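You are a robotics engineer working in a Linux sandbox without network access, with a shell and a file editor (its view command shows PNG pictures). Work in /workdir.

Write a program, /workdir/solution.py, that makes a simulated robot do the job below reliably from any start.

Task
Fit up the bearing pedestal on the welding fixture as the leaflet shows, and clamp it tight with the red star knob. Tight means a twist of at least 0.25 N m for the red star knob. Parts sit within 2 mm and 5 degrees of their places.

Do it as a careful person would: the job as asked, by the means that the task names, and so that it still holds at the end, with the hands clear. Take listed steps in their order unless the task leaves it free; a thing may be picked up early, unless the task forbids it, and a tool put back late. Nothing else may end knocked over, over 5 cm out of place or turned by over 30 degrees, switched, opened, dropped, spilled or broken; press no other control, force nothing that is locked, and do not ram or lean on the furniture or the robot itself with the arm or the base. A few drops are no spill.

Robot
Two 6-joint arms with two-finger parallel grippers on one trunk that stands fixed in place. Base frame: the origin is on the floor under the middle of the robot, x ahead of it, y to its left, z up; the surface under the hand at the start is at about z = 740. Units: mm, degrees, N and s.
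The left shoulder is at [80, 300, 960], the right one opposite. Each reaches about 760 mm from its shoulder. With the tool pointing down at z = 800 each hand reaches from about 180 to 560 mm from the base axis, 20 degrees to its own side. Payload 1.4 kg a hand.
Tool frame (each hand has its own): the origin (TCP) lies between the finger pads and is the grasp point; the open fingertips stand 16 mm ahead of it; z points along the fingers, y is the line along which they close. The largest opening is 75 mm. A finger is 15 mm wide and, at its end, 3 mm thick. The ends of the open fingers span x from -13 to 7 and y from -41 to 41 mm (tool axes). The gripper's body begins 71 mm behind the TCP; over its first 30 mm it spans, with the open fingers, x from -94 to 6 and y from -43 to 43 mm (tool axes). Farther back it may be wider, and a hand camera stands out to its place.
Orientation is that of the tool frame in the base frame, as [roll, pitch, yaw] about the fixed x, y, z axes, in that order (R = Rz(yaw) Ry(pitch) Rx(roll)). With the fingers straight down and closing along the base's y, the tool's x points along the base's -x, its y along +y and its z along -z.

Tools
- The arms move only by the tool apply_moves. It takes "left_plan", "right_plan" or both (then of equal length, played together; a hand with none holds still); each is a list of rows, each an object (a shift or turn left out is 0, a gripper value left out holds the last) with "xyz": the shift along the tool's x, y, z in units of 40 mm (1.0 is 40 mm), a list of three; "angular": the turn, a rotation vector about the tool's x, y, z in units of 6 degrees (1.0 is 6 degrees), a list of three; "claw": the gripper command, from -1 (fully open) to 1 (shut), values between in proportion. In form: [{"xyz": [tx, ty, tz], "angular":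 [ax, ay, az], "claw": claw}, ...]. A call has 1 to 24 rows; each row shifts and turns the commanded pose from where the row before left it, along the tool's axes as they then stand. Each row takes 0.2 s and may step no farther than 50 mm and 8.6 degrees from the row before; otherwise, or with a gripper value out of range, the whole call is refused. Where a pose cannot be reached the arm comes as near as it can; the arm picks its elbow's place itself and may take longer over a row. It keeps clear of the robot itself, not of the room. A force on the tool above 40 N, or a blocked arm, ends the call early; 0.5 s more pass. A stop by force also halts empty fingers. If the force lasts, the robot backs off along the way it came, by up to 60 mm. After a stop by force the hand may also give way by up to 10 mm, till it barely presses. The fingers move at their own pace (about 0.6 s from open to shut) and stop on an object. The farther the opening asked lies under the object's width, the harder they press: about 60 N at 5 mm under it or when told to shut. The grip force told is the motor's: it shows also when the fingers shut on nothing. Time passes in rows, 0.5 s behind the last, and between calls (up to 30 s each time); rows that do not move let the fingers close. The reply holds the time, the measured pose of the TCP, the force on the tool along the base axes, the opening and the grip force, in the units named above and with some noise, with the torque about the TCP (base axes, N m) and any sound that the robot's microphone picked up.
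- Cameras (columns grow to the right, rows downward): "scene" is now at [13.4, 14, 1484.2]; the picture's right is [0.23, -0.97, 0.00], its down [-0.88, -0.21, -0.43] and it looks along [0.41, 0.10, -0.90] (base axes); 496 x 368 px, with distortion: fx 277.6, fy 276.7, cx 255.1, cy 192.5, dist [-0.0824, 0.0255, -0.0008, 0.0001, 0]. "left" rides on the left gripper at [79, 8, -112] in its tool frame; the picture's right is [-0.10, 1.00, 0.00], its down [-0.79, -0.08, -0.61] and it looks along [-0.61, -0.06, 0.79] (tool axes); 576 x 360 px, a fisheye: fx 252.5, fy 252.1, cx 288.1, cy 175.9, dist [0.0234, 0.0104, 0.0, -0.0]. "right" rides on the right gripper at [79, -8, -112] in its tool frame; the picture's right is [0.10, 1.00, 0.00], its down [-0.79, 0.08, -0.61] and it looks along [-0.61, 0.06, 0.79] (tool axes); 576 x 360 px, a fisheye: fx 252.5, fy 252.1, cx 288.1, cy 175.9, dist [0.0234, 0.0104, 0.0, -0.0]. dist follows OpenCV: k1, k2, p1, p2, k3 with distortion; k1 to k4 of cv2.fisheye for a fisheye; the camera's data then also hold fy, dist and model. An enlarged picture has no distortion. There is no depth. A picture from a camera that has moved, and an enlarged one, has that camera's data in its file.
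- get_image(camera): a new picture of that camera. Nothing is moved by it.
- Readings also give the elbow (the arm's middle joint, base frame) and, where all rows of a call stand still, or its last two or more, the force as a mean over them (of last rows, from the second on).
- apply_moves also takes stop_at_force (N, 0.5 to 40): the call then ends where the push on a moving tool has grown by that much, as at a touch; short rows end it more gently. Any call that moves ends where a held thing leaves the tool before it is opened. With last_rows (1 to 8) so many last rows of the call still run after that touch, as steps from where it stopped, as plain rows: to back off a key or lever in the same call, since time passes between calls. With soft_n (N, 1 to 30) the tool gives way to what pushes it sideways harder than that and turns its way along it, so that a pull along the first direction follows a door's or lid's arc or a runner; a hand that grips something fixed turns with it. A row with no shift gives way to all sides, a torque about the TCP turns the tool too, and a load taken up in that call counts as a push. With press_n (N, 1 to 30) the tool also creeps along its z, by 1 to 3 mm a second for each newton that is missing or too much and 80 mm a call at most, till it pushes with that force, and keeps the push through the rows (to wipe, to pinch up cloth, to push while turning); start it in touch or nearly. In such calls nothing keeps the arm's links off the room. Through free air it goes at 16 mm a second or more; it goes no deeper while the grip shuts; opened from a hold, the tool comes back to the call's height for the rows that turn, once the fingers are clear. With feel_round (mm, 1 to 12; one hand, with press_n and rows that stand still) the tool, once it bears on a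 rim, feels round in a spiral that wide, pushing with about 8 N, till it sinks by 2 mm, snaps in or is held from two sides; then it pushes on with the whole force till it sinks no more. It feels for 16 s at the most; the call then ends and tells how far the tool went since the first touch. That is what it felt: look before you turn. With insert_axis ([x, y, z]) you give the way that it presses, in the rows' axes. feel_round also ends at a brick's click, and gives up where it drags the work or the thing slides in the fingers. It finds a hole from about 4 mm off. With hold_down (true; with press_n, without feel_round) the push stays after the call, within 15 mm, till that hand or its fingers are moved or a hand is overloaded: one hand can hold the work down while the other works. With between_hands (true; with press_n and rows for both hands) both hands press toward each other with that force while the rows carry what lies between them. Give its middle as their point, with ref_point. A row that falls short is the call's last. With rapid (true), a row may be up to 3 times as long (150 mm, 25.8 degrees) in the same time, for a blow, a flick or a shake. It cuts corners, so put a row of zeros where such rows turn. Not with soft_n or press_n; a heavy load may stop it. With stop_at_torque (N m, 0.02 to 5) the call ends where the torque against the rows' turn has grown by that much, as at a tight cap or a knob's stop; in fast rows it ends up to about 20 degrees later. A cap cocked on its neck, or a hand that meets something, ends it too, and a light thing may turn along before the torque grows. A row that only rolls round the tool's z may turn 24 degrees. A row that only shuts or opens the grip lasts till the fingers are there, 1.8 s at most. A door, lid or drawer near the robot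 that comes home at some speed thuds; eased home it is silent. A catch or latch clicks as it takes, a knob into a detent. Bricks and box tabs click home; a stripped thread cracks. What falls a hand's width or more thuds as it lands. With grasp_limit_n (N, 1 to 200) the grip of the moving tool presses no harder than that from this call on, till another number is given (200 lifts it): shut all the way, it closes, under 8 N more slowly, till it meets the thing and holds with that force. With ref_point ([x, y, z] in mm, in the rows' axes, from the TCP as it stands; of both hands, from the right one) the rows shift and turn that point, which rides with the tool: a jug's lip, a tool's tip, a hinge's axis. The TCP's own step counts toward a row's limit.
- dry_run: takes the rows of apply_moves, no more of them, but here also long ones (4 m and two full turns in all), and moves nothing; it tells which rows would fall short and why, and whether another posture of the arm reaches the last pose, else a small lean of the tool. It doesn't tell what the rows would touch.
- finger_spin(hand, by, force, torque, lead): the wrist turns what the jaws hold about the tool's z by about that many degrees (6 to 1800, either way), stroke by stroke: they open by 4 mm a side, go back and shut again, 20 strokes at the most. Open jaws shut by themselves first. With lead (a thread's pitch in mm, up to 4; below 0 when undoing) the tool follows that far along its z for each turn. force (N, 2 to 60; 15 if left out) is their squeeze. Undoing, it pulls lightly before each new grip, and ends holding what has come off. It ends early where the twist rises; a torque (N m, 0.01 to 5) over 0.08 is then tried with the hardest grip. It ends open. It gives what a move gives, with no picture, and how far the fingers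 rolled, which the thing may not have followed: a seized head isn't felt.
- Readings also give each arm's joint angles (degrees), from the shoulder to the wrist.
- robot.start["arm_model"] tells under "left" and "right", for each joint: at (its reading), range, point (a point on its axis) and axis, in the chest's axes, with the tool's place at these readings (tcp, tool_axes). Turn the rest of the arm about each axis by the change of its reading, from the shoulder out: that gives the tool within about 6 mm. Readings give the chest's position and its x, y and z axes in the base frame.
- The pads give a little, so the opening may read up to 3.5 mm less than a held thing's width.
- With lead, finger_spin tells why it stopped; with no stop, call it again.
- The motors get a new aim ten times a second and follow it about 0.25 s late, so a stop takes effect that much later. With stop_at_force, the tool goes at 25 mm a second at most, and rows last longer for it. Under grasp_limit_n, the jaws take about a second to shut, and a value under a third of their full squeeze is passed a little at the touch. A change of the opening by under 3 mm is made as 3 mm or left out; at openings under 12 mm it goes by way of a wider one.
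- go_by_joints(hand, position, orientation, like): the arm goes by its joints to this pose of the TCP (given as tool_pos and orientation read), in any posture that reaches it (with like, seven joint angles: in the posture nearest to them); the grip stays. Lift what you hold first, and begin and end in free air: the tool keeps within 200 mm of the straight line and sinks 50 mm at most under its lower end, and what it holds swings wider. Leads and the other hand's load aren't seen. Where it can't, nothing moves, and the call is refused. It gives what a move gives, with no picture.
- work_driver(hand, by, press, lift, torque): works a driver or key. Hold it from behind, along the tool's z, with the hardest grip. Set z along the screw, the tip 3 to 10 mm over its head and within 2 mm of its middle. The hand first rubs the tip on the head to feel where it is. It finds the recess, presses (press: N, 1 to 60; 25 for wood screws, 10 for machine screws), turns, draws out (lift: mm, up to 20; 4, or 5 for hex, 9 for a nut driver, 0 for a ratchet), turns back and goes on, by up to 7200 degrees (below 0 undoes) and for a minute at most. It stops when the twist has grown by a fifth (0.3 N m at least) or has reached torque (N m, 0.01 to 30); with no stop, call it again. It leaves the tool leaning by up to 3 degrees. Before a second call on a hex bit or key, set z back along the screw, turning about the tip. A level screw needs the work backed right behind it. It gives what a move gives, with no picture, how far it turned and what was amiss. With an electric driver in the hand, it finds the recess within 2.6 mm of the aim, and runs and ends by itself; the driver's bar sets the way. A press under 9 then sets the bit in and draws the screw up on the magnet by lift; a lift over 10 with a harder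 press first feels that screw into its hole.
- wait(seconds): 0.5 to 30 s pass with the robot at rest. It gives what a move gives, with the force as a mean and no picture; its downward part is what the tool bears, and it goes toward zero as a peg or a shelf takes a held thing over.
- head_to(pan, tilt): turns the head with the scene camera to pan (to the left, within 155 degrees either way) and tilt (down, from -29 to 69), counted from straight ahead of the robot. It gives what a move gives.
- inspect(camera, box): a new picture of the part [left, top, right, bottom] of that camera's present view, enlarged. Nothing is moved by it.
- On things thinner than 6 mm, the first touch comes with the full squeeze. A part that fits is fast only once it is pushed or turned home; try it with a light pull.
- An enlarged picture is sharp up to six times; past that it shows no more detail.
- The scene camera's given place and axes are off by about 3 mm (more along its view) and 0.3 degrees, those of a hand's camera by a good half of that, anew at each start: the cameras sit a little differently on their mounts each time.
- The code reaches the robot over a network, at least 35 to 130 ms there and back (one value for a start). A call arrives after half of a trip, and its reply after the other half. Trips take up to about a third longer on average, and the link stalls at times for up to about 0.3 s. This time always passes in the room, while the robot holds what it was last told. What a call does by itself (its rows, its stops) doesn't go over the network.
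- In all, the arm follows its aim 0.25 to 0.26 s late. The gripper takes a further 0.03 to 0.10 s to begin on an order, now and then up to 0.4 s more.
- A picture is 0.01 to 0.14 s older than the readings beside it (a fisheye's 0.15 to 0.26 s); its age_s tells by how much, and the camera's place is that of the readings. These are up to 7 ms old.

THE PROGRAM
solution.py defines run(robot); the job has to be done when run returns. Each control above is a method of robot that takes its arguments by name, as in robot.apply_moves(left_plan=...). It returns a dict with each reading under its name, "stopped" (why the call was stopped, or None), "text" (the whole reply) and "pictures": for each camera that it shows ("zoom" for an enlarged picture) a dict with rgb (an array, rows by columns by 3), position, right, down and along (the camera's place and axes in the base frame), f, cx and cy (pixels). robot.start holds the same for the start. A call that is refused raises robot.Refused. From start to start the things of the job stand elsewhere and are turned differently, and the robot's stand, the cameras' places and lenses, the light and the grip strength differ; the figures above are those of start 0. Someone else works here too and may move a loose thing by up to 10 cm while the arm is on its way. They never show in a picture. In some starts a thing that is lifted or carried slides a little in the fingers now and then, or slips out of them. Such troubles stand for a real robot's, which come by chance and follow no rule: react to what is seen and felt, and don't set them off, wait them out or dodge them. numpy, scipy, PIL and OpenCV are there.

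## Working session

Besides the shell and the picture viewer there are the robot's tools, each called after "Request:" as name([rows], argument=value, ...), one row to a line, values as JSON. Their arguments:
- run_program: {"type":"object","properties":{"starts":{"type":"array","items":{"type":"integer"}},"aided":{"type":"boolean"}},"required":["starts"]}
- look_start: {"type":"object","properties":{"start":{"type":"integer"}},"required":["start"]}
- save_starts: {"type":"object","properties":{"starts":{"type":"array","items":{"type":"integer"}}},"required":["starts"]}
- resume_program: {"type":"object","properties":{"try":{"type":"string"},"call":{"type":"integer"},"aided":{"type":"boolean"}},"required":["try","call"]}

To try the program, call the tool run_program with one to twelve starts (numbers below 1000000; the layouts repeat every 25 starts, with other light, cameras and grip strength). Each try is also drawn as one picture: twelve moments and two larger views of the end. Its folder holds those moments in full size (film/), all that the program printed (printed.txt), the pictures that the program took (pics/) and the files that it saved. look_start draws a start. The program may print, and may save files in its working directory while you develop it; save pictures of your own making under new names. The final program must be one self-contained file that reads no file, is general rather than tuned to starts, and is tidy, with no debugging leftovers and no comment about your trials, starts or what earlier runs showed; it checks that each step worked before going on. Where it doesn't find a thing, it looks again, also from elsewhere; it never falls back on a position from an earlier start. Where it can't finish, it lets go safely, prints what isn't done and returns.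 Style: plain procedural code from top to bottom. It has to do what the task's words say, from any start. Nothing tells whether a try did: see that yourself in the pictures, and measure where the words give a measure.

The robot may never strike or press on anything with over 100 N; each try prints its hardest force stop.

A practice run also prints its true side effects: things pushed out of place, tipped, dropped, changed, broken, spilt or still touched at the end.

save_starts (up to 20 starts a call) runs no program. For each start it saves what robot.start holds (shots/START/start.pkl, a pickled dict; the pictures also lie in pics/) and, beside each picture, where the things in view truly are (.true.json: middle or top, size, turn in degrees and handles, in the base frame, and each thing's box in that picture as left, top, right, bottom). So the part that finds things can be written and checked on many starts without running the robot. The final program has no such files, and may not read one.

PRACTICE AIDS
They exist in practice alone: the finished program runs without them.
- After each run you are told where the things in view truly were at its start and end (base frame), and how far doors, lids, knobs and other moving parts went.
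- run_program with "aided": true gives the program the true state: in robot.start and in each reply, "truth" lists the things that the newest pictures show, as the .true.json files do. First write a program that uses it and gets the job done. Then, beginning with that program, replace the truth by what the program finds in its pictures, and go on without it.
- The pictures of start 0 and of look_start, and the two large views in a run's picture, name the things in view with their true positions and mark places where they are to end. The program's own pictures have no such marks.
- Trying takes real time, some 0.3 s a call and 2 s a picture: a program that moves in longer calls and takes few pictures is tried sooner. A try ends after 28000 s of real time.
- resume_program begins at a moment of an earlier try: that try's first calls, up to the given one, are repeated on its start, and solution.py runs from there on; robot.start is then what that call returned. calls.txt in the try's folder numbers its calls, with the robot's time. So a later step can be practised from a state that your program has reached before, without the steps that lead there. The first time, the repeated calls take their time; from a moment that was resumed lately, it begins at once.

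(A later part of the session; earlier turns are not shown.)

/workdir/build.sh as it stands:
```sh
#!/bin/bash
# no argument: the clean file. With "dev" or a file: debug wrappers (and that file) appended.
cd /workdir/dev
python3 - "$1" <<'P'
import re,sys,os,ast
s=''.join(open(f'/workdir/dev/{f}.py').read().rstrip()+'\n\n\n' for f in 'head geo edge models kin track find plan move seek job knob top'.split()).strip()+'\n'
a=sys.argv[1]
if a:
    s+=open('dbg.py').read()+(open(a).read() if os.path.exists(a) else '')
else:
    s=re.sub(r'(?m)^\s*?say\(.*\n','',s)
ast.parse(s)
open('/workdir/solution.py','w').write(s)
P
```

Request:
run_program(starts=[1,3,4,5,7,8])

```text
start 1: the program ran to its end; ended at 933 s after 517 calls; force stops 1, the hardest at 40 N; side effects: wf knob is still touched; picture: runs/024_start1/film.png
truly, at the start (base frame, mm): locating pin middle [237.0, -295.0, 762.0], turned 57.0 degrees; locating pin middle [566.0, -109.0, 762.0], turned 118.0 degrees; foot plate middle [373.0, 215.0, 763.0], turned -66.0 degrees; top plate middle [461.0, 253.0, 763.0], turned -66.0 degrees; side plate middle [556.0, -285.0, 774.0], turned -85.0 degrees; cross web middle [464.0, -293.0, 769.0], turned -85.0 degrees; side plate middle [602.0, -281.0, 774.0], turned -85.0 degrees; cross web middle [510.0, -289.0, 769.0], turned -85.0 degrees; turned boss middle [255.0, 280.0, 751.0], turned -19.0 degrees; copper clamp pad middle [574.0, 132.0, 745.0], turned 94.0 degrees; red star knob middle [351.0, -51.0, 753.0], turned -177.0 degrees; plate rest middle [417.0, 234.0, 750.0], turned -66.0 degrees; pin holder middle [315.0, -255.0, 751.0], turned -90.0 degrees; new tip middle [380.0, 440.0, 767.0], turned -90.0 degrees; plate holder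 middle [533.0, -287.0, 749.0], turned -85.0 degrees; tip holder middle [380.0, 440.0, 747.0], turned -90.0 degrees
truly, at the end (base frame, mm): locating pin middle [470.0, 40.0, 781.0], turned 77.0 degrees; foot plate middle [470.0, -10.0, 789.0], turned -89.0 degrees; top plate middle [470.0, -11.0, 843.0], turned -89.0 degrees; side plate middle [452.0, -10.0, 816.0], turned -89.0 degrees; cross web middle [470.0, -38.0, 816.0], turned 1.0 degrees; side plate middle [488.0, -10.0, 816.0], turned -89.0 degrees; cross web middle [469.0, 17.0, 816.0], turned 1.0 degrees; turned boss middle [470.0, -11.0, 851.0], turned -139.0 degrees; copper clamp pad middle [469.0, -10.0, 867.0], turned 55.0 degrees; red star knob middle [470.0, -10.0, 894.0], turned 112.0 degrees; rusty flat bar middle [65.0, -742.0, 826.0], turned -88.0 degrees; rusty flat bar middle [137.0, -739.0, 826.0], turned -88.0 degrees; rusty flat bar middle [-7.0, -741.0, 826.0], turned -86.0 degrees; rusty flat bar middle [207.0, -741.0, 826.0], turned -93.0 degrees; pedestal leaflet middle [741.0, 31.0, 873.0], turned -87.0 degrees; plate rest middle [417.0, 234.0, 750.0], turned -66.0 degrees
0.01]
[463]   see left pad 0.83 [ 0.14  0.17 -0.12  0.01 -0.04 -0.  ]
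[466] gripped pad 38.9 [-1.37  0.39  0.61 -0.02  0.09 -0.19]
[469]   see left pad 0.8 [ 2.11 -0.27  0.21  0.01 -0.29 -0.  ]
[474]   see left fixture 0.93 [-0.09  0.2   0.05  0.02 -0.11  0.04]
[474]   see left pad 0.78 [ 0.   -0.   -0.04  0.04  0.05  0.  ]
[474]   over pad 21.099999999999994 [ -0.09  -2.36 -14.31  -0.44   0.16  -0.42]
[480]   see left fixture 0.92 [ 0.03  0.07  0.04  0.05 -0.09 -0.01]
[480]   see left pad 0.77 [ 0.04  0.    0.03 -0.03 -0.17  0.  ]
[480]   over pad 21.099999999999994 [-1.67  1.55 -5.84  0.41  0.45  0.12]
[482]     down 18.6 stuck 0 miss [ 0.55 -0.44  0.16] lead [0. 0. 0.] F [ 5.37 -4.23  0.52]
[483]     down 6.8 stuck 0 miss [ 0.49 -0.68  0.1 ] lead [ 0.27 -0.22 -0.74] F [ 4.54 -3.83  0.61]
[484]     down 1.0 done [ 2.93 -2.64  4.06]
[489]   see left pad 0.8 [ 0.72 -0.18  0.83  0.25 -0.43  0.01]
[489] SEATED? pad [-0.43 -0.21  1.28] 0.3 0.0
[489] CHECKPOINT knob t 885 real 1132
[489] PLAN knob left (3, 20) (-10, 20) 0.8 7 66 True [350.07 -47.54 740.  ]
[494]   see left knob 0.84 [ 1.16  0.23 -1.27  0.03 -0.17  0.82]
[497]   see left knob 0.82 [ 0.39  0.33  0.02  0.01 -0.05 -0.01]
[500] gripped knob 40.1 [-0.54 -0.3  -0.95  0.13  0.13 -0.38]
[503]   see left knob 0.78 [ 0.66  0.28  0.16 -0.09 -0.06  0.17]
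[508]   see left fixture 0.96 [-0.1   0.12  0.02 -0.03 -0.03 -0.02]
[508]   see left knob 0.79 [ 0.02 -0.02 -0.03 -0.03  0.02 -0.  ]
[508]   over knob 11.099999999999994 [ 5.12 -3.65 -7.45 -0.86 -1.1   0.33]
[511]   see left fixture 0.91 [-0.03 -0.   -0.   -0.02 -0.01 -0.  ]
[511]   see left knob 0.79 [ 0.04 -0.01 -0.05  0.    0.01  0.  ]
[511]   over knob 11.099999999999994 [ 0.88 -0.5  -3.15 -0.2  -0.25  0.34]
[512]     down 10.0 stuck 0 miss [-0.87  0.59  0.26] lead [0. 0. 0.] F [ 2.7  -2.19  1.34]
[513]     down 6.7 stuck 0 miss [-0.98  0.17  0.38] lead [-0.44  0.3  -1.37] F [ 3.21 -3.92 13.58]
[514]     down 7.1 stuck 1 miss [-1.22  0.41  0.28] lead [-0.93  0.38 -4.  ] F [-1.26  0.56 12.48]
[514]   on stud 7.139835592341569 [-1.22  0.41 -7.14  0.36  0.52  0.28]
[516]   turned 6.553454374218177 pulled 10.196937381108796 [-3.44  2.18 -8.25]
[517] STOP stopped in row 5 (left hand): the force on the tool passed its limit at 40 N (the readings are from after the stop); the commanded pose is now the measured one
Trying again: the left hand met something.
Giving up: still holding.
Not done: ['knob']






























 END 517 real 1193 fitted 10

start 3: the program ran to its end; ended at 1219 s after 689 calls; force stops 0; side effects: none; picture: runs/024_start3/film.png
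truly, at the start (base frame, mm): locating pin middle [394.0, -405.0, 762.0], turned 170.0 degrees; locating pin middle [272.0, -118.0, 762.0], turned 60.0 degrees; foot plate middle [367.0, 245.0, 763.0], turned -64.0 degrees; top plate middle [453.0, 287.0, 763.0], turned -64.0 degrees; side plate middle [539.0, -280.0, 774.0], turned -120.0 degrees; cross web middle [460.0, -234.0, 769.0], turned -120.0 degrees; side plate middle [579.0, -303.0, 774.0], turned -120.0 degrees; cross web middle [500.0, -257.0, 769.0], turned -120.0 degrees; turned boss middle [564.0, 217.0, 751.0], turned -54.0 degrees; copper clamp pad middle [306.0, 63.0, 745.0], turned 129.0 degrees; red star knob middle [292.0, -13.0, 753.0], turned 155.0 degrees; plate rest middle [410.0, 266.0, 750.0], turned -64.0 degrees; pin holder middle [315.0, -255.0, 751.0], turned -90.0 degrees; new tip middle [380.0, 440.0, 767.0], turned -90.0 degrees; plate holder middle [520.0, -269.0, 749.0], turned -120.0 degrees; tip holder middle [380.0, 440.0, 747.0], turned -90.0 degrees
truly, at the end (base frame, mm): locating pin middle [470.0, 40.0, 781.0], turned 178.0 degrees; foot plate middle [470.0, -10.0, 789.0], turned -90.0 degrees; top plate middle [470.0, -10.0, 843.0], turned -90.0 degrees; side plate middle [452.0, -10.0, 816.0], turned -90.0 degrees; cross web middle [471.0, -37.0, 816.0], turned 0.0 degrees; side plate middle [488.0, -10.0, 816.0], turned -90.0 degrees; cross web middle [470.0, 17.0, 816.0], turned 0.0 degrees; turned boss middle [470.0, -10.0, 851.0], turned -85.0 degrees; copper clamp pad middle [469.0, -11.0, 867.0], turned 110.0 degrees; red star knob middle [470.0, -10.0, 885.0], turned 72.0 degrees; rusty flat bar middle [65.0, -742.0, 826.0], turned -88.0 degrees;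 rusty flat bar middle [137.0, -739.0, 826.0], turned -88.0 degrees; rusty flat bar middle [-7.0, -741.0, 826.0], turned -86.0 degrees; rusty flat bar middle [207.0, -741.0, 826.0], turned -93.0 degrees; gas nozzle middle [380.0, 590.0, 856.0], turned -90.0 degrees; dull steel handle middle [127.0, -1002.0, 870.0], turned -73.0 degrees

[595] gripped knob 40.2 [ 0.42 -0.63 -0.85 -0.01  0.42 -0.52]
[601]   see right fixture 0.97 [ 0.26 -0.09  0.39 -0.15  0.07  0.16]
[601]   see right knob 0.86 [-0.22 -1.86 -0.63 -0.03  0.13  0.17]
[601]   stroke 10 h 3.62 (97, 20) 120.0
[602] gripped knob 40.8 [-0.23 -0.13 -1.03  0.    0.07  0.21]
[606]   stroke 11 h 2.87 (99, 20) 120.0
[607] gripped knob 40.8 [ 0.5   0.49  2.19  0.37 -0.4   0.59]
[613]   see right fixture 0.98 [ 0.36 -0.15  0.48 -0.14 -0.    0.22]
[613]   see right knob 0.88 [-1.67  1.36 -0.37  0.12 -0.02 -0.52]
[614]   stroke 12 h 2.37 (102, 20) 120.0
[615] gripped knob 40.2 [ 0.41  0.63  1.48  0.05 -0.02 -0.19]
[620]   stroke 13 h 3.22 (104, 20) 120.0
[621] gripped knob 40.5 [ 0.37  0.02  0.03  0.21 -0.03 -0.6 ]
[627]   see right fixture 0.99 [ 0.44 -0.13  0.58 -0.16  0.01  0.22]
[627]   see right knob 0.87 [ 2.03  0.82 -1.02 -0.12 -0.09  0.6 ]
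[628]   stroke 14 h 1.55 (106, 20) 120.0
[629] gripped knob 40.5 [-0.09  0.99  3.08  0.25  0.11 -0.17]
[637]   see right fixture 0.98 [ 0.42 -0.12  0.54 -0.15  0.01  0.22]
[637]   see right knob 0.87 [-1.75  1.31  0.22  0.1  -0.14 -0.04]
[637]   stroke 15 h 0.95 (107, 20) 120.0
[638] gripped knob 40.2 [-0.59  0.76 -0.12  0.45  0.24 -0.18]
[646]   see right fixture 0.98 [ 0.4  -0.11  0.48 -0.14 -0.01  0.2 ]
[646]   see right knob 0.88 [-0.36 -2.21 -0.91  0.03  0.16  0.26]
[650]   stroke 16 h 0.45 (109, 20) 120.0
[651] gripped knob 40.5 [ 0.04 -0.88  2.38  0.23 -0.23 -0.61]
[659]   see right fixture 0.97 [ 0.45 -0.12  0.57 -0.14  0.    0.21]
[659]   see right knob 0.86 [ 2.22  0.91  0.48 -0.19 -0.08  0.75]
[660]   stroke 17 h -0.44 (111, 20) 120.0
[661] gripped knob 40.5 [-0.37  0.48  0.25  0.02 -0.26 -0.35]
[669]   see right fixture 1.0 [ 0.02 -0.01  0.02  0.01 -0.02 -0.01]
[669]   see right knob 0.86 [-1.07  1.25  1.48  0.19  0.06  0.35]
[672]   stroke 18 h -0.43 (113, 25) 120.0
[673] gripped knob 40.2 [ 0.4  -0.33 -0.28 -0.26  0.1  -0.16]
[674] STOP stopped in row 12 (right hand): the torque grew by the amount asked; the commanded pose is now the measured one
[675]     twist [-0.34  0.58  0.47] lag 2.3
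[676]     twist [ 0.22 -0.12  0.45] lag 3.6
[677]     twist [-0.34  0.48  0.58] lag 3.4
[678]     twist [-0.13  0.29  0.65] lag 3.6
[679]     twist [-0.12  0.37  0.68] lag 3.8
[680]     twist [0.05 0.4  0.75] lag 4.1
[681]     twist [-0.15  0.61  0.84] lag 4.1
[686]   see right knob 0.87 [-0.88 -0.25 -0.59 -1.07 -0.06  0.11]
Not done: []






























 END 689 real 1452 fitted 11

start 4: the program ran to its end; ended at 1347 s after 770 calls; force stops 0; side effects: none; picture: runs/024_start4/film.png
truly, at the start (base frame, mm): locating pin middle [364.0, -178.0, 762.0], turned 43.0 degrees; locating pin middle [567.0, -224.0, 762.0], turned 8.0 degrees; foot plate middle [420.0, 220.0, 763.0], turned -72.0 degrees; top plate middle [512.0, 249.0, 763.0], turned -72.0 degrees; side plate middle [511.0, -352.0, 774.0], turned -110.0 degrees; cross web middle [425.0, -320.0, 769.0], turned -110.0 degrees; side plate middle [555.0, -368.0, 774.0], turned -110.0 degrees; cross web middle [468.0, -336.0, 769.0], turned -110.0 degrees; turned boss middle [588.0, 93.0, 751.0], turned -40.0 degrees; copper clamp pad middle [568.0, 8.0, 745.0], turned -159.0 degrees; red star knob middle [255.0, 175.0, 753.0], turned -66.0 degrees; new tip middle [380.0, 390.0, 767.0], turned -90.0 degrees; pin holder middle [315.0, -305.0, 751.0], turned -90.0 degrees; tip holder middle [380.0, 390.0, 747.0], turned -90.0 degrees; plate rest middle [466.0, 234.0, 750.0], turned -72.0 degrees; plate holder middle [490.0, -344.0, 749.0], turned -110.0 degrees
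truly, at the end (base frame, mm): locating pin middle [470.0, -10.0, 781.0], turned 78.0 degrees; foot plate middle [470.0, -60.0, 789.0], turned -91.0 degrees; top plate middle [470.0, -59.0, 843.0], turned -90.0 degrees; side plate middle [452.0, -59.0, 816.0], turned -91.0 degrees; side plate middle [488.0, -59.0, 816.0], turned -91.0 degrees; cross web middle [471.0, -33.0, 816.0], turned -1.0 degrees; turned boss middle [470.0, -60.0, 851.0], turned -56.0 degrees; copper clamp pad middle [567.0, 9.0, 745.0], turned -160.0 degrees; red star knob middle [255.0, 175.0, 753.0], turned -66.0 degrees; pedestal leaflet middle [749.0, -60.0, 873.0], turned -90.0 degrees; rusty flat bar middle [65.0, -792.0, 826.0], turned -88.0 degrees; rusty flat bar middle [137.0, -789.0, 826.0], turned -88.0 degrees; rusty flat bar middle [-7.0, -791.0, 826.0], turned -86.0 degrees; plate rest middle [466.0, 234.0, 750.0], turned -72.0 degrees; rusty flat bar middle [207.0, -791.0, 826.0], turned -93.0 degrees; plate holder middle [490.0, -344.0, 749.0], turned -110.0 degrees
as.
[619] CHECKPOINT pad t 1094 real 1203
[631] spot pad 1.09 [568.78   6.28 739.76  -0.  ]
[631] PLAN pad left (-10, 30) (-80, 30) 4.8 4 44 False [568.78   6.28 740.  ]
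[637]   see left pad 0.85 [ 1.22  0.21  0.15 -0.02 -0.06  0.  ]
[640]   see left pad 0.51 [0.49 1.   0.6  1.16 0.47 0.  ]
[643]     down 3.2 stuck 0 miss [ 1.13 -1.99 -0.43] lead [0. 0. 0.] F [-0.3   0.36  2.07]
[644]     down -2.1 done [ 0.18 -0.14  1.85]
[646] gripped pad 34.9 [-3.57  0.67 -0.68  0.22  0.82 -0.15]
Trying again: the fingers missed the pad.
[648] CHECKPOINT pad t 1142 real 1246
[648] PLAN pad left (-10, 29) (-80, 30) 4.9 4 44 False [570.42   7.47 740.71]
[654]   see left pad 0.83 [-1.8   0.22  0.38 -0.94 -0.63 -0.01]
[657]   see left pad 0.0 [0. 0. 0. 0. 0. 0.]
Trying again: the pad is not where it was.
[659] CHECKPOINT pad t 1159 real 1264
[670] spot pad 1.06 [568.06   7.56 740.    -0.  ]
[670] PLAN pad left (-10, 30) (-80, 30) 4.8 4 44 False [568.06   7.56 740.  ]
[676]   see left pad 0.85 [ 1.38  0.08  0.11 -0.01 -0.06  0.  ]
[679]   see left pad 0.0 [0. 0. 0. 0. 0. 0.]
Trying again: the pad is not where it was.
[681] CHECKPOINT pad t 1196 real 1298
[692] spot pad 1.06 [568.06   7.55 740.01  -0.  ]
[692] PLAN pad left (-10, 30) (-80, 30) 4.8 4 44 False [568.06   7.55 740.  ]
[698]   see left pad 0.87 [ 1.27 -0.04  0.13 -0.02 -0.06 -0.  ]
[701]   see left pad 0.0 [0. 0. 0. 0. 0. 0.]
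Trying again: the pad is not where it was.
[703] CHECKPOINT pad t 1234 real 1331
[714] spot pad 1.06 [568.06   7.57 740.    -0.  ]
[714] PLAN pad left (-10, 30) (-80, 30) 4.8 4 44 False [568.06   7.57 740.  ]
[720]   see left pad 0.88 [ 3.04 -0.39 -1.03 -0.57  0.77 -0.01]
[723]   see left pad 0.38 [0. 0. 0. 0. 0. 0.]
Trying again: the pad is not where it was.
[725] CHECKPOINT pad t 1272 real 1365
[736] spot pad 1.06 [568.05   7.54 740.    -0.  ]
[736] PLAN pad left (-10, 30) (-80, 30) 4.8 4 44 False [568.05   7.54 740.  ]
[742]   see left pad 0.84 [ 1.48  0.02  0.13 -0.02 -0.05 -0.  ]
[745]   see left pad 0.0 [0. 0. 0. 0. 0. 0.]
Trying again: the pad is not where it was.
[747] CHECKPOINT pad t 1309 real 1397
[759] spot pad 1.06 [568.06   7.56 740.    -0.  ]
[759] PLAN pad left (-10, 30) (-80, 30) 4.8 4 44 False [568.06   7.56 740.  ]
[765]   see left pad 0.87 [ 1.32  0.08  0.06 -0.01 -0.06  0.  ]
[768]   see left pad 0.0 [0. 0. 0. 0. 0. 0.]
Trying again: the pad is not where it was.
[770] CHECKPOINT pad t 1347 real 1431
ABORT too many






























 END 770 real 1431 fitted 9

start 5: the program ran to its end; ended at 845 s after 496 calls; force stops 1, the hardest at 42 N; side effects: wf knob is still touched; picture: runs/024_start5/film.png
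truly, at the start (base frame, mm): locating pin middle [233.0, -127.0, 762.0], turned 179.0 degrees; locating pin middle [283.0, -341.0, 762.0], turned -92.0 degrees; foot plate middle [424.0, -43.0, 763.0], turned -105.0 degrees; top plate middle [517.0, -68.0, 763.0], turned -105.0 degrees; side plate middle [507.0, -519.0, 774.0], turned -84.0 degrees; cross web middle [415.0, -528.0, 769.0], turned -84.0 degrees; side plate middle [553.0, -514.0, 774.0], turned -84.0 degrees; cross web middle [461.0, -523.0, 769.0], turned -84.0 degrees; turned boss middle [602.0, -118.0, 751.0], turned -98.0 degrees; copper clamp pad middle [589.0, -192.0, 745.0], turned 12.0 degrees; red star knob middle [375.0, 106.0, 753.0], turned -118.0 degrees; gas nozzle middle [380.0, 340.0, 856.0], turned -90.0 degrees; new tip middle [380.0, 190.0, 767.0], turned -90.0 degrees; tip holder middle [380.0, 190.0, 747.0], turned -90.0 degrees; pin holder middle [315.0, -505.0, 751.0], turned -90.0 degrees; scrap tray middle [540.0, 200.0, 754.0], turned -90.0 degrees
truly, at the end (base frame, mm): locating pin middle [470.0, -210.0, 781.0], turned -80.0 degrees; locating pin middle [470.0, -310.0, 781.0], turned -52.0 degrees; foot plate middle [470.0, -260.0, 789.0], turned -90.0 degrees; top plate middle [470.0, -260.0, 843.0], turned -89.0 degrees; side plate middle [452.0, -260.0, 816.0], turned -90.0 degrees; cross web middle [470.0, -287.0, 816.0], turned 0.0 degrees; side plate middle [488.0, -260.0, 816.0], turned -90.0 degrees; cross web middle [470.0, -233.0, 816.0], turned 0.0 degrees; turned boss middle [470.0, -260.0, 851.0], turned -107.0 degrees; copper clamp pad middle [469.0, -260.0, 867.0], turned 31.0 degrees; red star knob middle [470.0, -260.0, 894.0], turned 162.0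 degrees; plate rest middle [471.0, -56.0, 750.0], turned -105.0 degrees; pedestal leaflet middle [759.0, -287.0, 873.0], turned -90.0 degrees; plate holder middle [484.0, -521.0, 749.0], turned -84.0 degrees; pin holder middle [315.0, -505.0, 751.0], turned -90.0 degrees; gas nozzle middle [380.0, 340.0, 856.0], turned -90.0 degrees
ht fixture 0.91 [-0.16  0.02  0.08  0.02 -0.05 -0.06]
[448]   see right pad 0.81 [ 0.03 -0.06 -0.1  -0.05  0.07  0.  ]
[448]   over pad 21.099999999999994 [  0.61  -0.14 -16.2   -0.     0.28   0.07]
[451]   see right fixture 0.97 [-0.11 -0.06 -0.05 -0.01 -0.05 -0.02]
[451]   see right pad 0.82 [-0.02  0.03  0.08 -0.01 -0.08 -0.  ]
[451]   over pad 21.099999999999994 [-0.43  0.2  -4.65  0.08  0.46 -0.36]
[455]     down 19.5 stuck 0 miss [ 1.16  0.01 -0.18] lead [0. 0. 0.] F [2.43 0.26 0.84]
[456]     down 16.2 stuck 0 miss [ 1.15 -0.03 -0.18] lead [ 0.58  0.   -1.91] F [0.1  0.15 1.53]
[457]     down 10.3 stuck 0 miss [ 1.25 -0.2  -0.03] lead [ 1.15 -0.01 -3.74] F [-0.2  -0.36  1.72]
[458]     down 1.3 stuck 0 miss [ 0.38 -0.36 -0.03] lead [ 1.77 -0.11 -4.  ] F [ 1.34 -0.02  6.19]
[459]     down 0.5 done [ 1.67 -0.1   8.75]
[464]   see right pad 0.8 [-0.27 -0.05  0.66 -0.15 -0.4   0.01]
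[464] SEATED? pad [-0.34 -0.84  1.6 ] 0.3 0.0
[464] CHECKPOINT knob t 790 real 988
[464] PLAN knob right (63, 15) (40, 15) 0.7 7 66 True [381.74 105.25 740.  ]
[469]   see right knob 0.81 [-0.21  1.53 -0.74  0.26 -0.11 -0.53]
[472]   see right knob 0.82 [ 0.2   0.19  0.28  0.12 -0.03 -0.01]
[478] gripped knob 40.3 [-1.19 -2.5  -2.32 -0.45  0.21  0.14]
[481]   see right knob 0.84 [-0.41 -0.34  0.31 -0.22 -0.17 -0.16]
[486]   see right fixture 0.91 [-0.18 -0.16  0.32  0.06  0.03  0.03]
[486]   see right knob 0.83 [ 0.06  0.01 -0.09 -0.05 -0.02 -0.01]
[486]   over knob 11.099999999999994 [  0.06  -0.08 -11.87   0.19  -0.01   0.02]
[490]   see right fixture 0.91 [-0.19 -0.12  0.22  0.04  0.08  0.05]
[490]   see right knob 0.81 [-0.01  0.01  0.01  0.02  0.01  0.02]
[490]   over knob 11.099999999999994 [-0.6  -0.18 -3.98  0.06  0.3  -0.01]
[491]     down 9.1 stuck 0 miss [-0.77 -0.48 -0.01] lead [0. 0. 0.] F [2.49 0.92 3.89]
[492]     down 6.6 stuck 0 miss [-0.64 -1.64 -0.09] lead [-0.39 -0.24 -0.52] F [-1.77 -0.36 17.19]
[493]     down 5.6 stuck 1 miss [-0.49 -1.61 -0.12] lead [-0.71 -1.06 -4.  ] F [-0.18 -0.42 22.72]
[493]   on stud 5.550594609287032 [-0.49 -1.61 -5.55 -0.61  0.63 -0.12]
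[495]   turned 5.241847306451632 pulled 8.381491741621744 [-0.11  2.76 -0.58]
[496] STOP stopped in row 5 (right hand): the force on the tool passed its limit at 42 N (the readings are from after the stop); the commanded pose is now the measured one
Trying again: the right hand met something.
Giving up: still holding.
Not done: ['knob']






























 END 496 real 1063 fitted 10

start 7: the program ran to its end; ended at 703 s after 374 calls; force stops 0; side effects: wf web1 is still touched; picture: runs/024_start7/film.png
truly, at the start (base frame, mm): locating pin middle [341.0, -107.0, 762.0], turned -98.0 degrees; locating pin middle [292.0, -309.0, 762.0], turned -36.0 degrees; foot plate middle [511.0, 263.0, 763.0], turned -94.0 degrees; top plate middle [607.0, 256.0, 763.0], turned -94.0 degrees; side plate middle [579.0, -267.0, 774.0], turned -119.0 degrees; cross web middle [499.0, -223.0, 769.0], turned -119.0 degrees; side plate middle [620.0, -290.0, 774.0], turned -119.0 degrees; cross web middle [539.0, -245.0, 769.0], turned -119.0 degrees; turned boss middle [400.0, -60.0, 751.0], turned 37.0 degrees; copper clamp pad middle [470.0, 141.0, 745.0], turned -105.0 degrees; red star knob middle [358.0, 140.0, 753.0], turned -111.0 degrees; pin holder middle [365.0, -255.0, 751.0], turned -90.0 degrees; new tip middle [430.0, 440.0, 767.0], turned -90.0 degrees; tip holder middle [430.0, 440.0, 747.0], turned -90.0 degrees; plate holder middle [559.0, -256.0, 749.0], turned -119.0 degrees; plate rest middle [559.0, 260.0, 750.0], turned -94.0 degrees
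truly, at the end (base frame, mm): locating pin middle [520.0, 40.0, 781.0], turned -131.0 degrees; locating pin middle [520.0, -60.0, 781.0], turned -117.0 degrees; foot plate middle [520.0, -10.0, 789.0], turned -91.0 degrees; top plate middle [607.0, 256.0, 763.0], turned -94.0 degrees; side plate middle [494.0, -10.0, 817.0], turned -91.0 degrees; cross web middle [499.0, -223.0, 769.0], turned -119.0 degrees; side plate middle [537.0, -11.0, 816.0], turned -90.0 degrees; cross web middle [508.0, 17.0, 831.0], turned 178.0 degrees; turned boss middle [400.0, -60.0, 751.0], turned 37.0 degrees; copper clamp pad middle [470.0, 141.0, 745.0], turned -105.0 degrees; red star knob middle [358.0, 140.0, 753.0], turned -111.0 degrees; plate rest middle [559.0, 260.0, 750.0], turned -94.0 degrees; plate holder middle [559.0, -256.0, 749.0], turned -119.0 degrees; pedestal leaflet middle [802.0, -41.0, 873.0], turned -92.0 degrees; pin holder middle [365.0, -255.0, 751.0], turned -90.0 degrees; gas nozzle middle [430.0, 590.0, 856.0], turned -90.0 degrees
.08]
[348]   over first web 23.8 [-2.44 -1.78 -5.48 -2.64  5.58  0.03]
[352]     down 25.4 stuck 0 miss [-1.01 -0.43  0.07] lead [0. 0. 0.] F [ 0.98  1.79 17.89]
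[353]     down 25.0 stuck 1 miss [-0.87 -0.3   0.02] lead [-0.5  -0.22 -2.4 ] F [-0.43  1.16 19.72]
[354]     down 21.6 stuck 0 miss [ 1.78 -0.3  -0.4 ] lead [-0.94 -0.36 -2.4 ] F [ 2.09  2.33 16.16]
[355]     down 19.1 stuck 0 miss [ 2.7   0.07 -0.45] lead [-0.05 -0.51 -2.95] F [-1.7   0.3  20.35]
[356]     down 17.7 stuck 1 miss [ 3.2   0.35 -0.4 ] lead [ 1.3  -0.48 -4.  ] F [-4.99 -1.55 22.38]
[357]     down 17.6 stuck 2 miss [ 4.02  0.76 -0.43] lead [ 2.9  -0.31 -4.  ] F [-3.21 -0.57 21.79]
[358]     down 16.9 stuck 0 miss [ 4.28  1.24 -0.16] lead [ 4.    0.07 -4.  ] F [-1.4   1.54 22.88]
[359]     down 15.3 stuck 1 miss [ 4.44  1.27 -0.2 ] lead [ 4.    0.69 -4.  ] F [-2.04 -0.36 24.99]
[360]     down 15.9 stuck 2 miss [ 4.55  0.99 -0.12] lead [ 4.    1.33 -4.  ] F [-4.71 -0.66 23.61]
[361]     down 15.3 stuck 3 miss [ 7.02  0.84 -0.21] lead [ 4.    1.82 -4.  ] F [-3.98 -0.99 23.07]
[364]   see right fixture 0.83 [ 0.05  0.04 -0.25 -0.05 -0.06 -0.01]
[364]   see right first side plate 0.51 [ 0.27  0.01 -0.03 -0.03  0.02 -0.02]
[364]   see right second side plate 0.35 [0. 0. 0. 0. 0. 0.]
[364]   see right first web 0.69 [-2.3   0.6  -0.22  0.22  1.6   0.18]
[364]   over first web 23.8 [ 5.39 -1.39  3.4  -2.32  4.58 -0.68]
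[365]     down 19.0 stuck 1 miss [ 6.13 -2.35 -0.77] lead [0. 0. 0.] F [-5.16 -0.59 16.78]
[366]     down 18.3 stuck 0 miss [ 7.05 -1.55 -0.63] lead [ 3.07 -1.17  0.  ] F [-7.33 -1.63 15.11]
[367]     down 16.8 stuck 1 miss [ 7.04 -0.22 -0.65] lead [ 4.   -1.95  0.  ] F [-0.91  1.81 19.98]
[368]     down 16.7 stuck 2 miss [ 8.9  -0.95 -0.23] lead [ 4.   -2.06  0.  ] F [-4.87 -0.55 17.59]
[369]     down 15.5 stuck 0 miss [10.28 -0.71 -0.31] lead [ 4.   -2.53  0.  ] F [-7.3  -1.6  16.88]
[370]     down 14.0 stuck 1 miss [11.14 -0.68 -0.35] lead [ 4.   -2.89  0.  ] F [-3.18  1.36 21.08]
[371]     down 14.2 stuck 2 miss [11.38 -0.58 -0.07] lead [ 4.   -3.23  0.  ] F [-7.03 -2.05 18.09]
[372]     down 13.2 stuck 0 miss [12.14  0.04  0.03] lead [ 4.   -3.52  0.  ] F [-7.44 -0.43 18.17]
[373]     down 11.8 stuck 1 miss [12.55  0.39  0.03] lead [ 4.   -3.49  0.  ] F [-7.09 -0.62 20.96]
Trying again: the first web would not go in.
Giving up: still holding.
Not done: ['first web', 'second web', 'top plate', 'boss', 'pad', 'knob']






























 END 374 real 901 fitted 5

start 8: the program ran to its end; ended at 1342 s after 734 calls; force stops 0; side effects: none; picture: runs/024_start8/film.png
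truly, at the start (base frame, mm): locating pin middle [295.0, -191.0, 762.0], turned 85.0 degrees; locating pin middle [460.0, -100.0, 762.0], turned 178.0 degrees; foot plate middle [424.0, 245.0, 763.0], turned -90.0 degrees; top plate middle [520.0, 246.0, 763.0], turned -90.0 degrees; side plate middle [586.0, -223.0, 774.0], turned -89.0 degrees; cross web middle [494.0, -225.0, 769.0], turned -89.0 degrees; side plate middle [632.0, -222.0, 774.0], turned -89.0 degrees; cross web middle [540.0, -224.0, 769.0], turned -89.0 degrees; turned boss middle [332.0, 215.0, 751.0], turned 113.0 degrees; copper clamp pad middle [603.0, 399.0, 745.0], turned 64.0 degrees; red star knob middle [402.0, 399.0, 753.0], turned -176.0 degrees; plate rest middle [472.0, 245.0, 750.0], turned -90.0 degrees; pin holder middle [365.0, -205.0, 751.0], turned -90.0 degrees; new tip middle [430.0, 490.0, 767.0], turned -90.0 degrees; plate holder middle [563.0, -223.0, 749.0], turned -89.0 degrees; tip holder middle [430.0, 490.0, 747.0], turned -90.0 degrees
truly, at the end (base frame, mm): locating pin middle [520.0, 90.0, 781.0], turned 74.0 degrees; foot plate middle [520.0, 40.0, 789.0], turned 90.0 degrees; top plate middle [520.0, 40.0, 843.0], turned -90.0 degrees; side plate middle [502.0, 40.0, 816.0], turned -90.0 degrees; cross web middle [520.0, 13.0, 816.0], turned 0.0 degrees; side plate middle [538.0, 40.0, 816.0], turned -90.0 degrees; cross web middle [520.0, 67.0, 816.0], turned 180.0 degrees; turned boss middle [521.0, 40.0, 851.0], turned 173.0 degrees; copper clamp pad middle [521.0, 40.0, 867.0], turned 24.0 degrees; red star knob middle [520.0, 40.0, 885.0], turned 73.0 degrees; rusty flat bar middle [115.0, -692.0, 826.0], turned -88.0 degrees; rusty flat bar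 middle [43.0, -691.0, 826.0], turned -86.0 degrees; rusty flat bar middle [187.0, -689.0, 826.0], turned -88.0 degrees; rusty flat bar middle [257.0, -691.0, 826.0], turned -93.0 degrees; dull steel handle middle [177.0, -952.0, 870.0], turned -73.0 degrees; dull steel handle middle [248.0, -940.0, 870.0], turned 168.0 degrees
   see left knob 0.88 [ 0.8   0.35  1.04  0.   -0.34  0.78]
[630]   stroke 8 h 5.84 (45, 40) 120.0
[631] gripped knob 40.2 [-0.4   0.6   0.43 -0.01 -0.16 -0.47]
[636]   stroke 9 h 4.61 (-13, 30) 80.0
[637] gripped knob 40.7 [ 0.06  0.18 -0.15 -0.25 -0.34 -0.19]
[644]   see left fixture 0.99 [ 0.02  0.07  0.02  0.04  0.04 -0.02]
[644]   see left knob 0.86 [-1.11 -0.32  1.54  0.07  0.22  0.78]
[645]   stroke 10 h 4.44 (30, 30) 120.0
[646] gripped knob 40.2 [ 0.45 -0.04  2.01  0.01 -0.29 -0.21]
[655]   stroke 11 h 3.08 (32, 30) 120.0
[656] gripped knob 40.6 [ 0.62  0.31 -0.31 -0.06  0.01  0.04]
[663]   see left fixture 0.97 [ 0.01  0.09 -0.03  0.09  0.05 -0.04]
[663]   see left knob 0.86 [ 0.21  1.04  1.39  0.17 -0.09  0.29]
[664]   stroke 12 h 3.71 (34, 30) 120.0
[665] gripped knob 40.7 [ 0.76  0.5   3.21 -0.   -0.48 -0.48]
[674]   stroke 13 h 3.68 (35, 30) 120.0
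[675] gripped knob 40.2 [ 0.73  0.05  1.44  0.01  0.06 -0.15]
[682]   see left fixture 0.88 [-0.01  0.09  0.03  0.16  0.12 -0.04]
[682]   see left knob 0.84 [ 0.78 -0.99 -0.25 -0.08  0.04  0.76]
[683]   stroke 14 h 3.12 (38, 30) 120.0
[684] gripped knob 40.6 [ 0.66  0.12  1.   -0.05  0.09 -0.14]
[691]   see left fixture 0.97 [-0.04 -0.05  0.15  0.17  0.2   0.06]
[691]   see left knob 0.86 [ 0.33  1.35  0.52  0.01 -0.09  0.39]
[691]   stroke 15 h 2.33 (40, 34) 120.0
[692] gripped knob 40.7 [ 0.   -0.41  0.14  0.47 -0.62  0.54]
[699]   see left fixture 0.99 [-0.02  0.03 -0.03 -0.01 -0.01 -0.02]
[699]   see left knob 0.85 [-0.82 -0.38  0.17  0.02  0.35  0.29]
[700]   stroke 16 h 2.0 (42, 35) 120.0
[701] gripped knob 40.2 [ 0.23  0.09  3.39  0.14 -0.39 -0.48]
[710]   see left fixture 0.9 [-0.02  0.03 -0.03 -0.02 -0.02 -0.03]
[710]   see left knob 0.85 [ 0.83 -0.63  0.56 -0.36 -0.11  1.17]
[711]   stroke 17 h 1.46 (44, 40) 120.0
[712] gripped knob 40.6 [-0.03  0.07 -1.07  0.02  0.09 -0.29]
[721]   see left fixture 0.89 [ 0.01  0.03 -0.   -0.02  0.01 -0.02]
[721]   see left knob 0.87 [-0.04  1.01  1.01  0.23 -0.23  0.63]
[721]   stroke 18 h 0.99 (45, 40) 120.0
[722] gripped knob 40.6 [-0.21 -0.25  0.    0.31 -0.09  0.64]
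[724] STOP stopped in row 15 (left hand): the torque grew by the amount asked; the commanded pose is now the measured one
[725]     twist [ 0.33 -0.36  0.57] lag 2.9
[726]     twist [ 0.52 -0.38  0.82] lag 3.7
[727]     twist [ 0.42 -0.55  0.84] lag 3.3
[732]   see left knob 0.86 [ 1.39 -0.34  0.12 -0.09  0.27 -0.  ]
Not done: []






























 END 734 real 1572 fitted 11
```

```bash
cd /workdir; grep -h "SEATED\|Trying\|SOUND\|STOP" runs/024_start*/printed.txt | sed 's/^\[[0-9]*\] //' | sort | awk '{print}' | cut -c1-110
```

```text
SEATED? boss [-0.05  0.22  1.51] 0.4 0.0
SEATED? boss [-0.2   0.24  1.38] 0.4 0.0
SEATED? boss [-0.26  0.02  1.51] 0.4 0.0
SEATED? boss [-0.27  0.37  2.17] 0.1 0.0
SEATED? boss [-0.36 -0.62  1.8 ] 0.2 0.0
SEATED? boss [0.87 0.39 1.74] 0.3 0.0
SEATED? first pin [ 0.18 -0.2   1.78] 1.2 0.0
SEATED? first pin [-0.7   0.62 -0.09] 0.5 0.0
SEATED? first pin [-0.95  0.34 -0.31] 0.1 0.0
SEATED? first pin [0.47 0.49 0.68] 0.5 0.0
SEATED? first pin [0.86 0.98 0.25] 0.8 0.0
SEATED? first pin [1.1  0.24 0.54] 0.8 0.0
SEATED? first side plate [-0.08  0.29  0.24] 0.3 0.1
SEATED? first side plate [-0.35  0.81  0.91] 0.1 0.2
SEATED? first side plate [-0.49  0.77  0.94] 0.2 0.1
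SEATED? first side plate [-0.52  0.03  0.25] 0.1 0.2
SEATED? first side plate [-0.52  0.05  0.07] 0.1 0.2
SEATED? first side plate [-0.52  1.18  0.6 ] 0.6 0.1
SEATED? first side plate [-0.71  1.01  0.55] 0.6 0.1
SEATED? first side plate [-0.73  0.35  1.02] 0.1 0.6
SEATED? first side plate [-0.73  1.07  0.56] 0.3 0.1
SEATED? first side plate [-0.8   1.14  0.56] 0.4 0.1
SEATED? first side plate [-0.84  0.38  0.99] 0.1 0.6
SEATED? first side plate [0.   0.45 0.04] 0.4 0.2
SEATED? first web [ 3.4   0.88 -0.67] 1.4 0.7
SEATED? first web [-0.12  0.31 -0.14] 0.8 0.5
SEATED? first web [-0.37 -0.49  0.39] 0.1 1.6
SEATED? first web [-0.43  1.09 -0.3 ] 1.1 0.8
SEATED? first web [-1.11  0.85 -0.3 ] 0.8 1.3
SEATED? first web [0.55 1.39 0.09] 0.7 0.4
SEATED? foot plate [ 0.31 -0.45 -0.73] 0.6 0.1
SEATED? foot plate [ 0.47 -0.16 -0.17] 1.4 0.2
SEATED? foot plate [ 1.18 -0.    0.85] 0.2 0.1
SEATED? foot plate [1.25 0.47 0.23] 0.1 0.1
SEATED? foot plate [1.55 0.64 0.32] 0.0 0.0
SEATED? foot plate [1.86 0.18 0.58] 0.1 0.4
SEATED? pad [ 0.03 -0.74  1.24] 0.3 0.0
SEATED? pad [-0.34 -0.84  1.6 ] 0.3 0.0
SEATED? pad [-0.43 -0.21  1.28] 0.3 0.0
SEATED? pad [0.29 0.68 1.3 ] 0.4 0.0
SEATED? second pin [-0.11  0.37  0.94] 0.7 0.0
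SEATED? second pin [-0.65 -0.11  0.4 ] 0.6 0.0
SEATED? second pin [-1.77 -0.34 -0.19] 0.6 0.0
SEATED? second pin [0.02 0.01 1.24] 0.6 0.0
SEATED? second pin [0.23 0.43 0.31] 0.7 0.0
SEATED? second pin [0.3  0.39 0.38] 0.6 0.0
SEATED? second side plate [-0.36 -0.65  0.6 ] 1.1 0.8
SEATED? second side plate [-0.56  0.06  0.51] 0.5 0.2
SEATED? second side plate [-0.72 -0.37  0.61] 1.4 0.4
SEATED? second side plate [-0.74  0.46  0.68] 0.3 0.4
SEATED? second side plate [-0.89  0.29  0.84] 0.5 0.2
SEATED? second side plate [0.07 0.03 0.96] 0.6 0.2
SEATED? second web [ 0.29  1.32 -0.04] 1.2 0.4
SEATED? second web [-0.78 -0.24  0.34] 0.5 0.1
SEATED? second web [-0.79 -0.16  0.37] 0.2 0.6
SEATED? second web [-1.51  1.07 -0.06] 0.9 0.3
SEATED? second web [0.18 1.58 0.75] 0.9 0.1
SEATED? top plate [ 1.98 -0.02  0.22] 0.7 0.3
SEATED? top plate [-0.06  0.03  0.57] 0.4 0.4
SEATED? top plate [-0.17 -0.48 -0.4 ] 0.9 0.5
SEATED? top plate [0.64 0.27 0.02] 0.5 0.4
SEATED? top plate [0.65 0.18 0.25] 0.3 0.5
STOP stopped in row 12 (right hand): the torque grew by the amount asked; the commanded pose is now the measur
STOP stopped in row 15 (left hand): the torque grew by the amount asked; the commanded pose is now the measure
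STOP stopped in row 5 (left hand): the force on the tool passed its limit at 40 N (the readings are from after
STOP stopped in row 5 (right hand): the force on the tool passed its limit at 42 N (the readings are from afte
Trying again: the boss does not sit right.
Trying again: the fingers missed the pad.
Trying again: the first web does not sit right.
Trying again: the first web would not go in.
Trying again: the left hand met something.
Trying again: the pad is not where it was.
Trying again: the pad is not where it was.
Trying again: the pad is not where it was.
Trying again: the pad is not where it was.
Trying again: the pad is not where it was.
Trying again: the pad is not where it was.
Trying again: the pad is not where it was.
Trying again: the pad is not where it was.
Trying again: the pad is not where it was.
Trying again: the pad is not where it was.
Trying again: the pad is not where it was.
Trying again: the pad is not where it was.
Trying again: the pad is not where it was.
Trying again: the pad is not where it was.
Trying again: the right hand met something.
```

```bash
cd /workdir; awk '/CHECKPOINT first side plate/{p=1} p' runs/024_start7/printed.txt | grep -v "see right fixture" | head -90 | cut -c1-150
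```

```text
[195] CHECKPOINT first side plate t 356 real 396
[195] PLAN first side plate right (-29, 30) (0, 30) 1.4 42 50.0 True [ 620.72 -287.26  745.  ]
[203]   see right first side plate 0.79 [0.94 3.47 2.06 0.1  0.08 0.03]
[206]   see right first side plate 0.78 [-0.42  0.1   0.68  0.05 -0.01  0.05]
[210]     down 18.6 stuck 1 miss [0.79 0.08 0.16] lead [0. 0. 0.] F [-6.51 -1.07  1.2 ]
[211]     down 16.4 stuck 0 miss [ 0.26 -1.8  -0.22] lead [0.39 0.04 0.  ] F [ 7.2   0.65 -0.09]
[212]     down 14.9 stuck 1 miss [-0.24 -1.86 -0.18] lead [ 0.52 -0.86 -1.13] F [-0.19  0.28  1.94]
[213]     down 13.9 stuck 0 miss [-5.3  -0.29 -0.14] lead [ 0.4  -1.79 -1.13] F [7.68 1.08 2.29]
[214]     down 12.9 stuck 1 miss [-3.87 -0.19 -0.13] lead [-2.25 -1.93 -1.13] F [-7.79 -0.68  1.5 ]
[215]     down 7.2 stuck 0 miss [ 4.75  0.29 -0.02] lead [-4.   -2.03 -1.13] F [ 6.56  0.85 -1.68]
[216]     down 2.5 stuck 0 miss [ 2.27  0.13 -0.02] lead [-1.62 -1.89 -0.52] F [0.97 0.28 1.73]
[217]     down -2.1 done [3.31 0.24 0.52]
[222] gripped first side plate 46.8 [ 0.89 -0.9   0.84  0.09 -0.15 -0.13]
[225]   see right first side plate 0.73 [-0.52  0.45  1.75  0.65  0.18 -0.5 ]
[230]   see right foot plate 0.75 [-1.55  0.03  0.37  0.05  0.12 -0.02]
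[230]   see right first side plate 0.8 [ 0.22 -0.82 -6.89 -0.68 -0.25  0.41]
[230]   over first side plate 5.5 [ -0.99  -1.43 -13.87  -0.07  -0.34  -1.21]
[236]   see right foot plate 0.76 [-0.1  -0.13  0.15 -0.01  0.    0.  ]
[236]   see right first side plate 0.78 [-0.02  0.09  0.03  0.09  0.03  0.11]
[236]   over first side plate 5.5 [ 1.2   1.16 -1.23  0.24 -0.08  0.01]
[241]     down 5.0 stuck 0 miss [-0.91 -0.35  0.13] lead [0. 0. 0.] F [-0.22 -0.21  0.78]
[242]     down 0.4 done [4.48 4.34 7.13]
[247]   see right first side plate 0.72 [-0.69 -0.24  0.45 -0.23 -0.09  0.71]
[247] SEATED? first side plate [-0.35  0.81  0.91] 0.1 0.2
[247] CHECKPOINT second side plate t 449 real 482
[247] PLAN second side plate right (-29, 25) (0, 25) 1.0 42 50.0 True [ 580.42 -265.08  745.  ]
[253]   see right second side plate 0.85 [ 0.38  1.26 -0.01  0.07  0.03  0.04]
[256]   see right second side plate 0.77 [-0.04 -0.14  0.09 -0.1   0.02 -0.02]
[261]     down 15.5 stuck 0 miss [2.4  0.71 0.16] lead [0. 0. 0.] F [1.02 0.52 1.94]
[262]     down 5.8 stuck 0 miss [1.26 0.74 0.02] lead [ 1.2   0.36 -0.86] F [-3.98 -0.31  2.19]
[263]     down -0.4 done [-0.47  0.07  2.64]
[264] gripped second side plate 46.8 [-0.09  0.72  0.78  0.04  0.03 -0.04]
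[267]   see right second side plate 0.79 [ 0.63  1.04  0.13  1.17 -0.05 -0.02]
[272]   see right foot plate 0.6 [-0.24  0.02 -0.21  0.04 -0.03  0.11]
[272]   see right second side plate 0.78 [-0.05  0.1  -3.41 -0.3  -0.01  0.02]
[272]   over second side plate 5.5 [  5.28   2.99 -10.17   0.33  -1.11  -0.59]
[275]   see right foot plate 0.65 [-0.1  -0.02 -0.07  0.02  0.    0.07]
[275]   see right second side plate 0.78 [ 0.01  0.01 -0.02 -0.01  0.   -0.04]
[275]   over second side plate 5.5 [ 0.4  -0.58 -3.1  -0.15 -0.54 -0.39]
[276]     down 1.5 stuck 0 miss [ 0.04 -0.22  0.14] lead [0. 0. 0.] F [ 0.86  0.43 -0.24]
[277]     down 0.1 done [5.31 4.05 6.7 ]
[282]   see right first side plate 0.79 [-0.26  0.03  0.03  0.01 -0.02 -0.12]
[282]   see right second side plate 0.77 [ 0.6  -0.7  -0.58 -1.66 -0.18 -0.11]
[282] SEATED? second side plate [-0.72 -0.37  0.61] 1.4 0.4
[282] SEATED? first side plate [-0.49  0.77  0.94] 0.2 0.1
[282] CHECKPOINT first web t 501 real 539
[282] PLAN first web right (61, 30) (0, 30) 3.8 38 12.6 True [ 540.12 -242.91  745.  ]
[288]   see right first web 0.64 [-2.    0.88 -1.06  1.35  1.04  0.  ]
[291]   see right first web 0.64 [ 0.37  0.22  0.45  0.06 -0.24  0.13]
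[292]     down 9.7 stuck 0 miss [-0.46 -0.97 -0.03] lead [0. 0. 0.] F [-0.14 -0.71  2.35]
[293]     down -2.2 done [-5.95  0.03  1.58]
[297] gripped first web 5.3 [0.87 1.   0.53 0.35 0.09 0.08]
[300]   see right first web 0.72 [ 0.81 -0.52  0.7  -0.42 -1.05 -0.04]
[305]   see right first side plate 0.72 [ 0.14 -0.    0.07 -0.07  0.02 -0.05]
[305]   see right second side plate 0.7 [ 0.04 -0.    0.2   0.13 -0.01 -0.02]
[305]   see right first web 0.74 [-7.61 -1.38  1.46 -0.33  9.76  2.1 ]
[305]   over first web 48 [ -2.48   1.45 -15.89   0.28   8.54  -2.76]
[311]   see right first side plate 0.44 [0. 0. 0. 0. 0. 0.]
[311]   see right second side plate 0.69 [-0.03 -0.21 -0.15  0.03 -0.02 -0.02]
[311]   see right first web 0.69 [-0.76 -0.01 -0.24 -0.11  0.68 -0.26]
[311]   over first web 48 [-1.84  0.63 -4.83 -2.4   4.14  0.69]
[316]     down 45.1 stuck 0 miss [ 2.94 -1.11 -0.35] lead [0. 0. 0.] F [-2.61 -1.31 -1.12]
[317]     down 35.4 stuck 0 miss [-1.62 -1.07 -0.11] lead [ 1.47 -0.55  0.5 ] F [-4.25 -2.42  0.01]
[318]     down 27.9 done [6.2  5.28 5.03]
[320]   see right first side plate 0.21 [0. 0. 0. 0. 0. 0.]
[320]   see right second side plate 0.66 [ 0.07 -0.   -0.08 -0.07 -0.01 -0.01]
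[320]   see right first web 0.61 [-0.67  0.15 -0.12  0.26  0.56 -0.08]
[320]   over first web 23.8 [-6.89 -1.29 -4.32 -1.64  4.67  0.14]
[325]     down 26.2 stuck 1 miss [-3.67  0.3   0.21] lead [0. 0. 0.] F [ 1.18  1.   10.53]
[326]     down 26.4 stuck 2 miss [-1.74 -0.89  0.33] lead [-1.84  0.15  0.  ] F [-6.14 -4.65  5.65]
[327]     down 26.1 stuck 3 miss [-1.79 -0.69  0.3 ] lead [-2.71 -0.3   0.  ] F [-6.24 -4.55  6.  ]
[328]     down 25.3 stuck 4 miss [-0.73  0.01  0.37] lead [-3.6  -0.64  0.  ] F [ 4.01  3.45 10.85]
[329]     down 25.0 stuck 0 miss [-1.58  0.59  0.21] lead [-3.96 -0.64  0.  ] F [-5.3  -3.85  7.31]
[330]     down 24.9 stuck 1 miss [-2.34  0.07  0.22] lead [-4.   -0.34  0.  ] F [ 3.07  2.51 13.02]
[331]     down 26.1 stuck 2 miss [-1.54 -1.49 -0.29] lead [-4.   -0.31  0.  ] F [-2.05 -1.31  8.91]
[334]   see right first side plate 0.51 [ 0.38  0.02 -0.03 -0.05  0.1  -0.01]
[334]   see right second side plate 0.7 [ 0.01 -0.09 -0.09 -0.04 -0.02 -0.02]
[334]   see right first web 0.62 [-0.37  0.11  0.07  0.12  0.5   0.06]
[334]   over first web 23.8 [-2.53 -1.55 -4.79 -2.06  3.66 -0.43]
[339]     down 26.3 stuck 1 miss [-1.95 -0.63  0.28] lead [0. 0. 0.] F [-5.89 -3.56  9.92]
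[340]     down 26.4 stuck 2 miss [-1.67 -0.56 -0.22] lead [-0.98 -0.32  0.  ] F [-5.27 -4.27  8.87]
[341]     down 26.1 stuck 3 miss [-0.77 -0.5   0.03] lead [-1.81 -0.6   0.  ] F [-5.7  -4.48  7.56]
[342]     down 25.2 stuck 4 miss [-0.2   0.08  0.1 ] lead [-2.19 -0.85  0.  ] F [-3.07 -2.19  9.02]
[343]     down 24.5 stuck 0 miss [-0.2   0.34 -0.  ] lead [-2.29 -0.8   0.  ] F [ 2.81  2.29 14.06]
[344]     down 24.1 stuck 1 miss [-0.59 -0.22 -0.09] lead [-2.39 -0.64  0.  ] F [-5.5  -3.92 12.38]
[345]     down 25.2 stuck 2 miss [-0.21 -0.6   0.08] lead [-2.69 -0.74  0.  ] F [-2.02 -1.46 10.82]
[348]   see right first side plate 0.53 [ 0.37 -0.09 -0.21  0.07  0.06 -0.01]
[348]   see right second side plate 0.66 [-0.06 -0.09  0.05 -0.12 -0.04 -0.09]
[348]   see right first web 0.68 [-1.15  0.06  0.75  0.08  1.96 -0.08]
[348]   over first web 23.8 [-2.44 -1.78 -5.48 -2.64  5.58  0.03]
```

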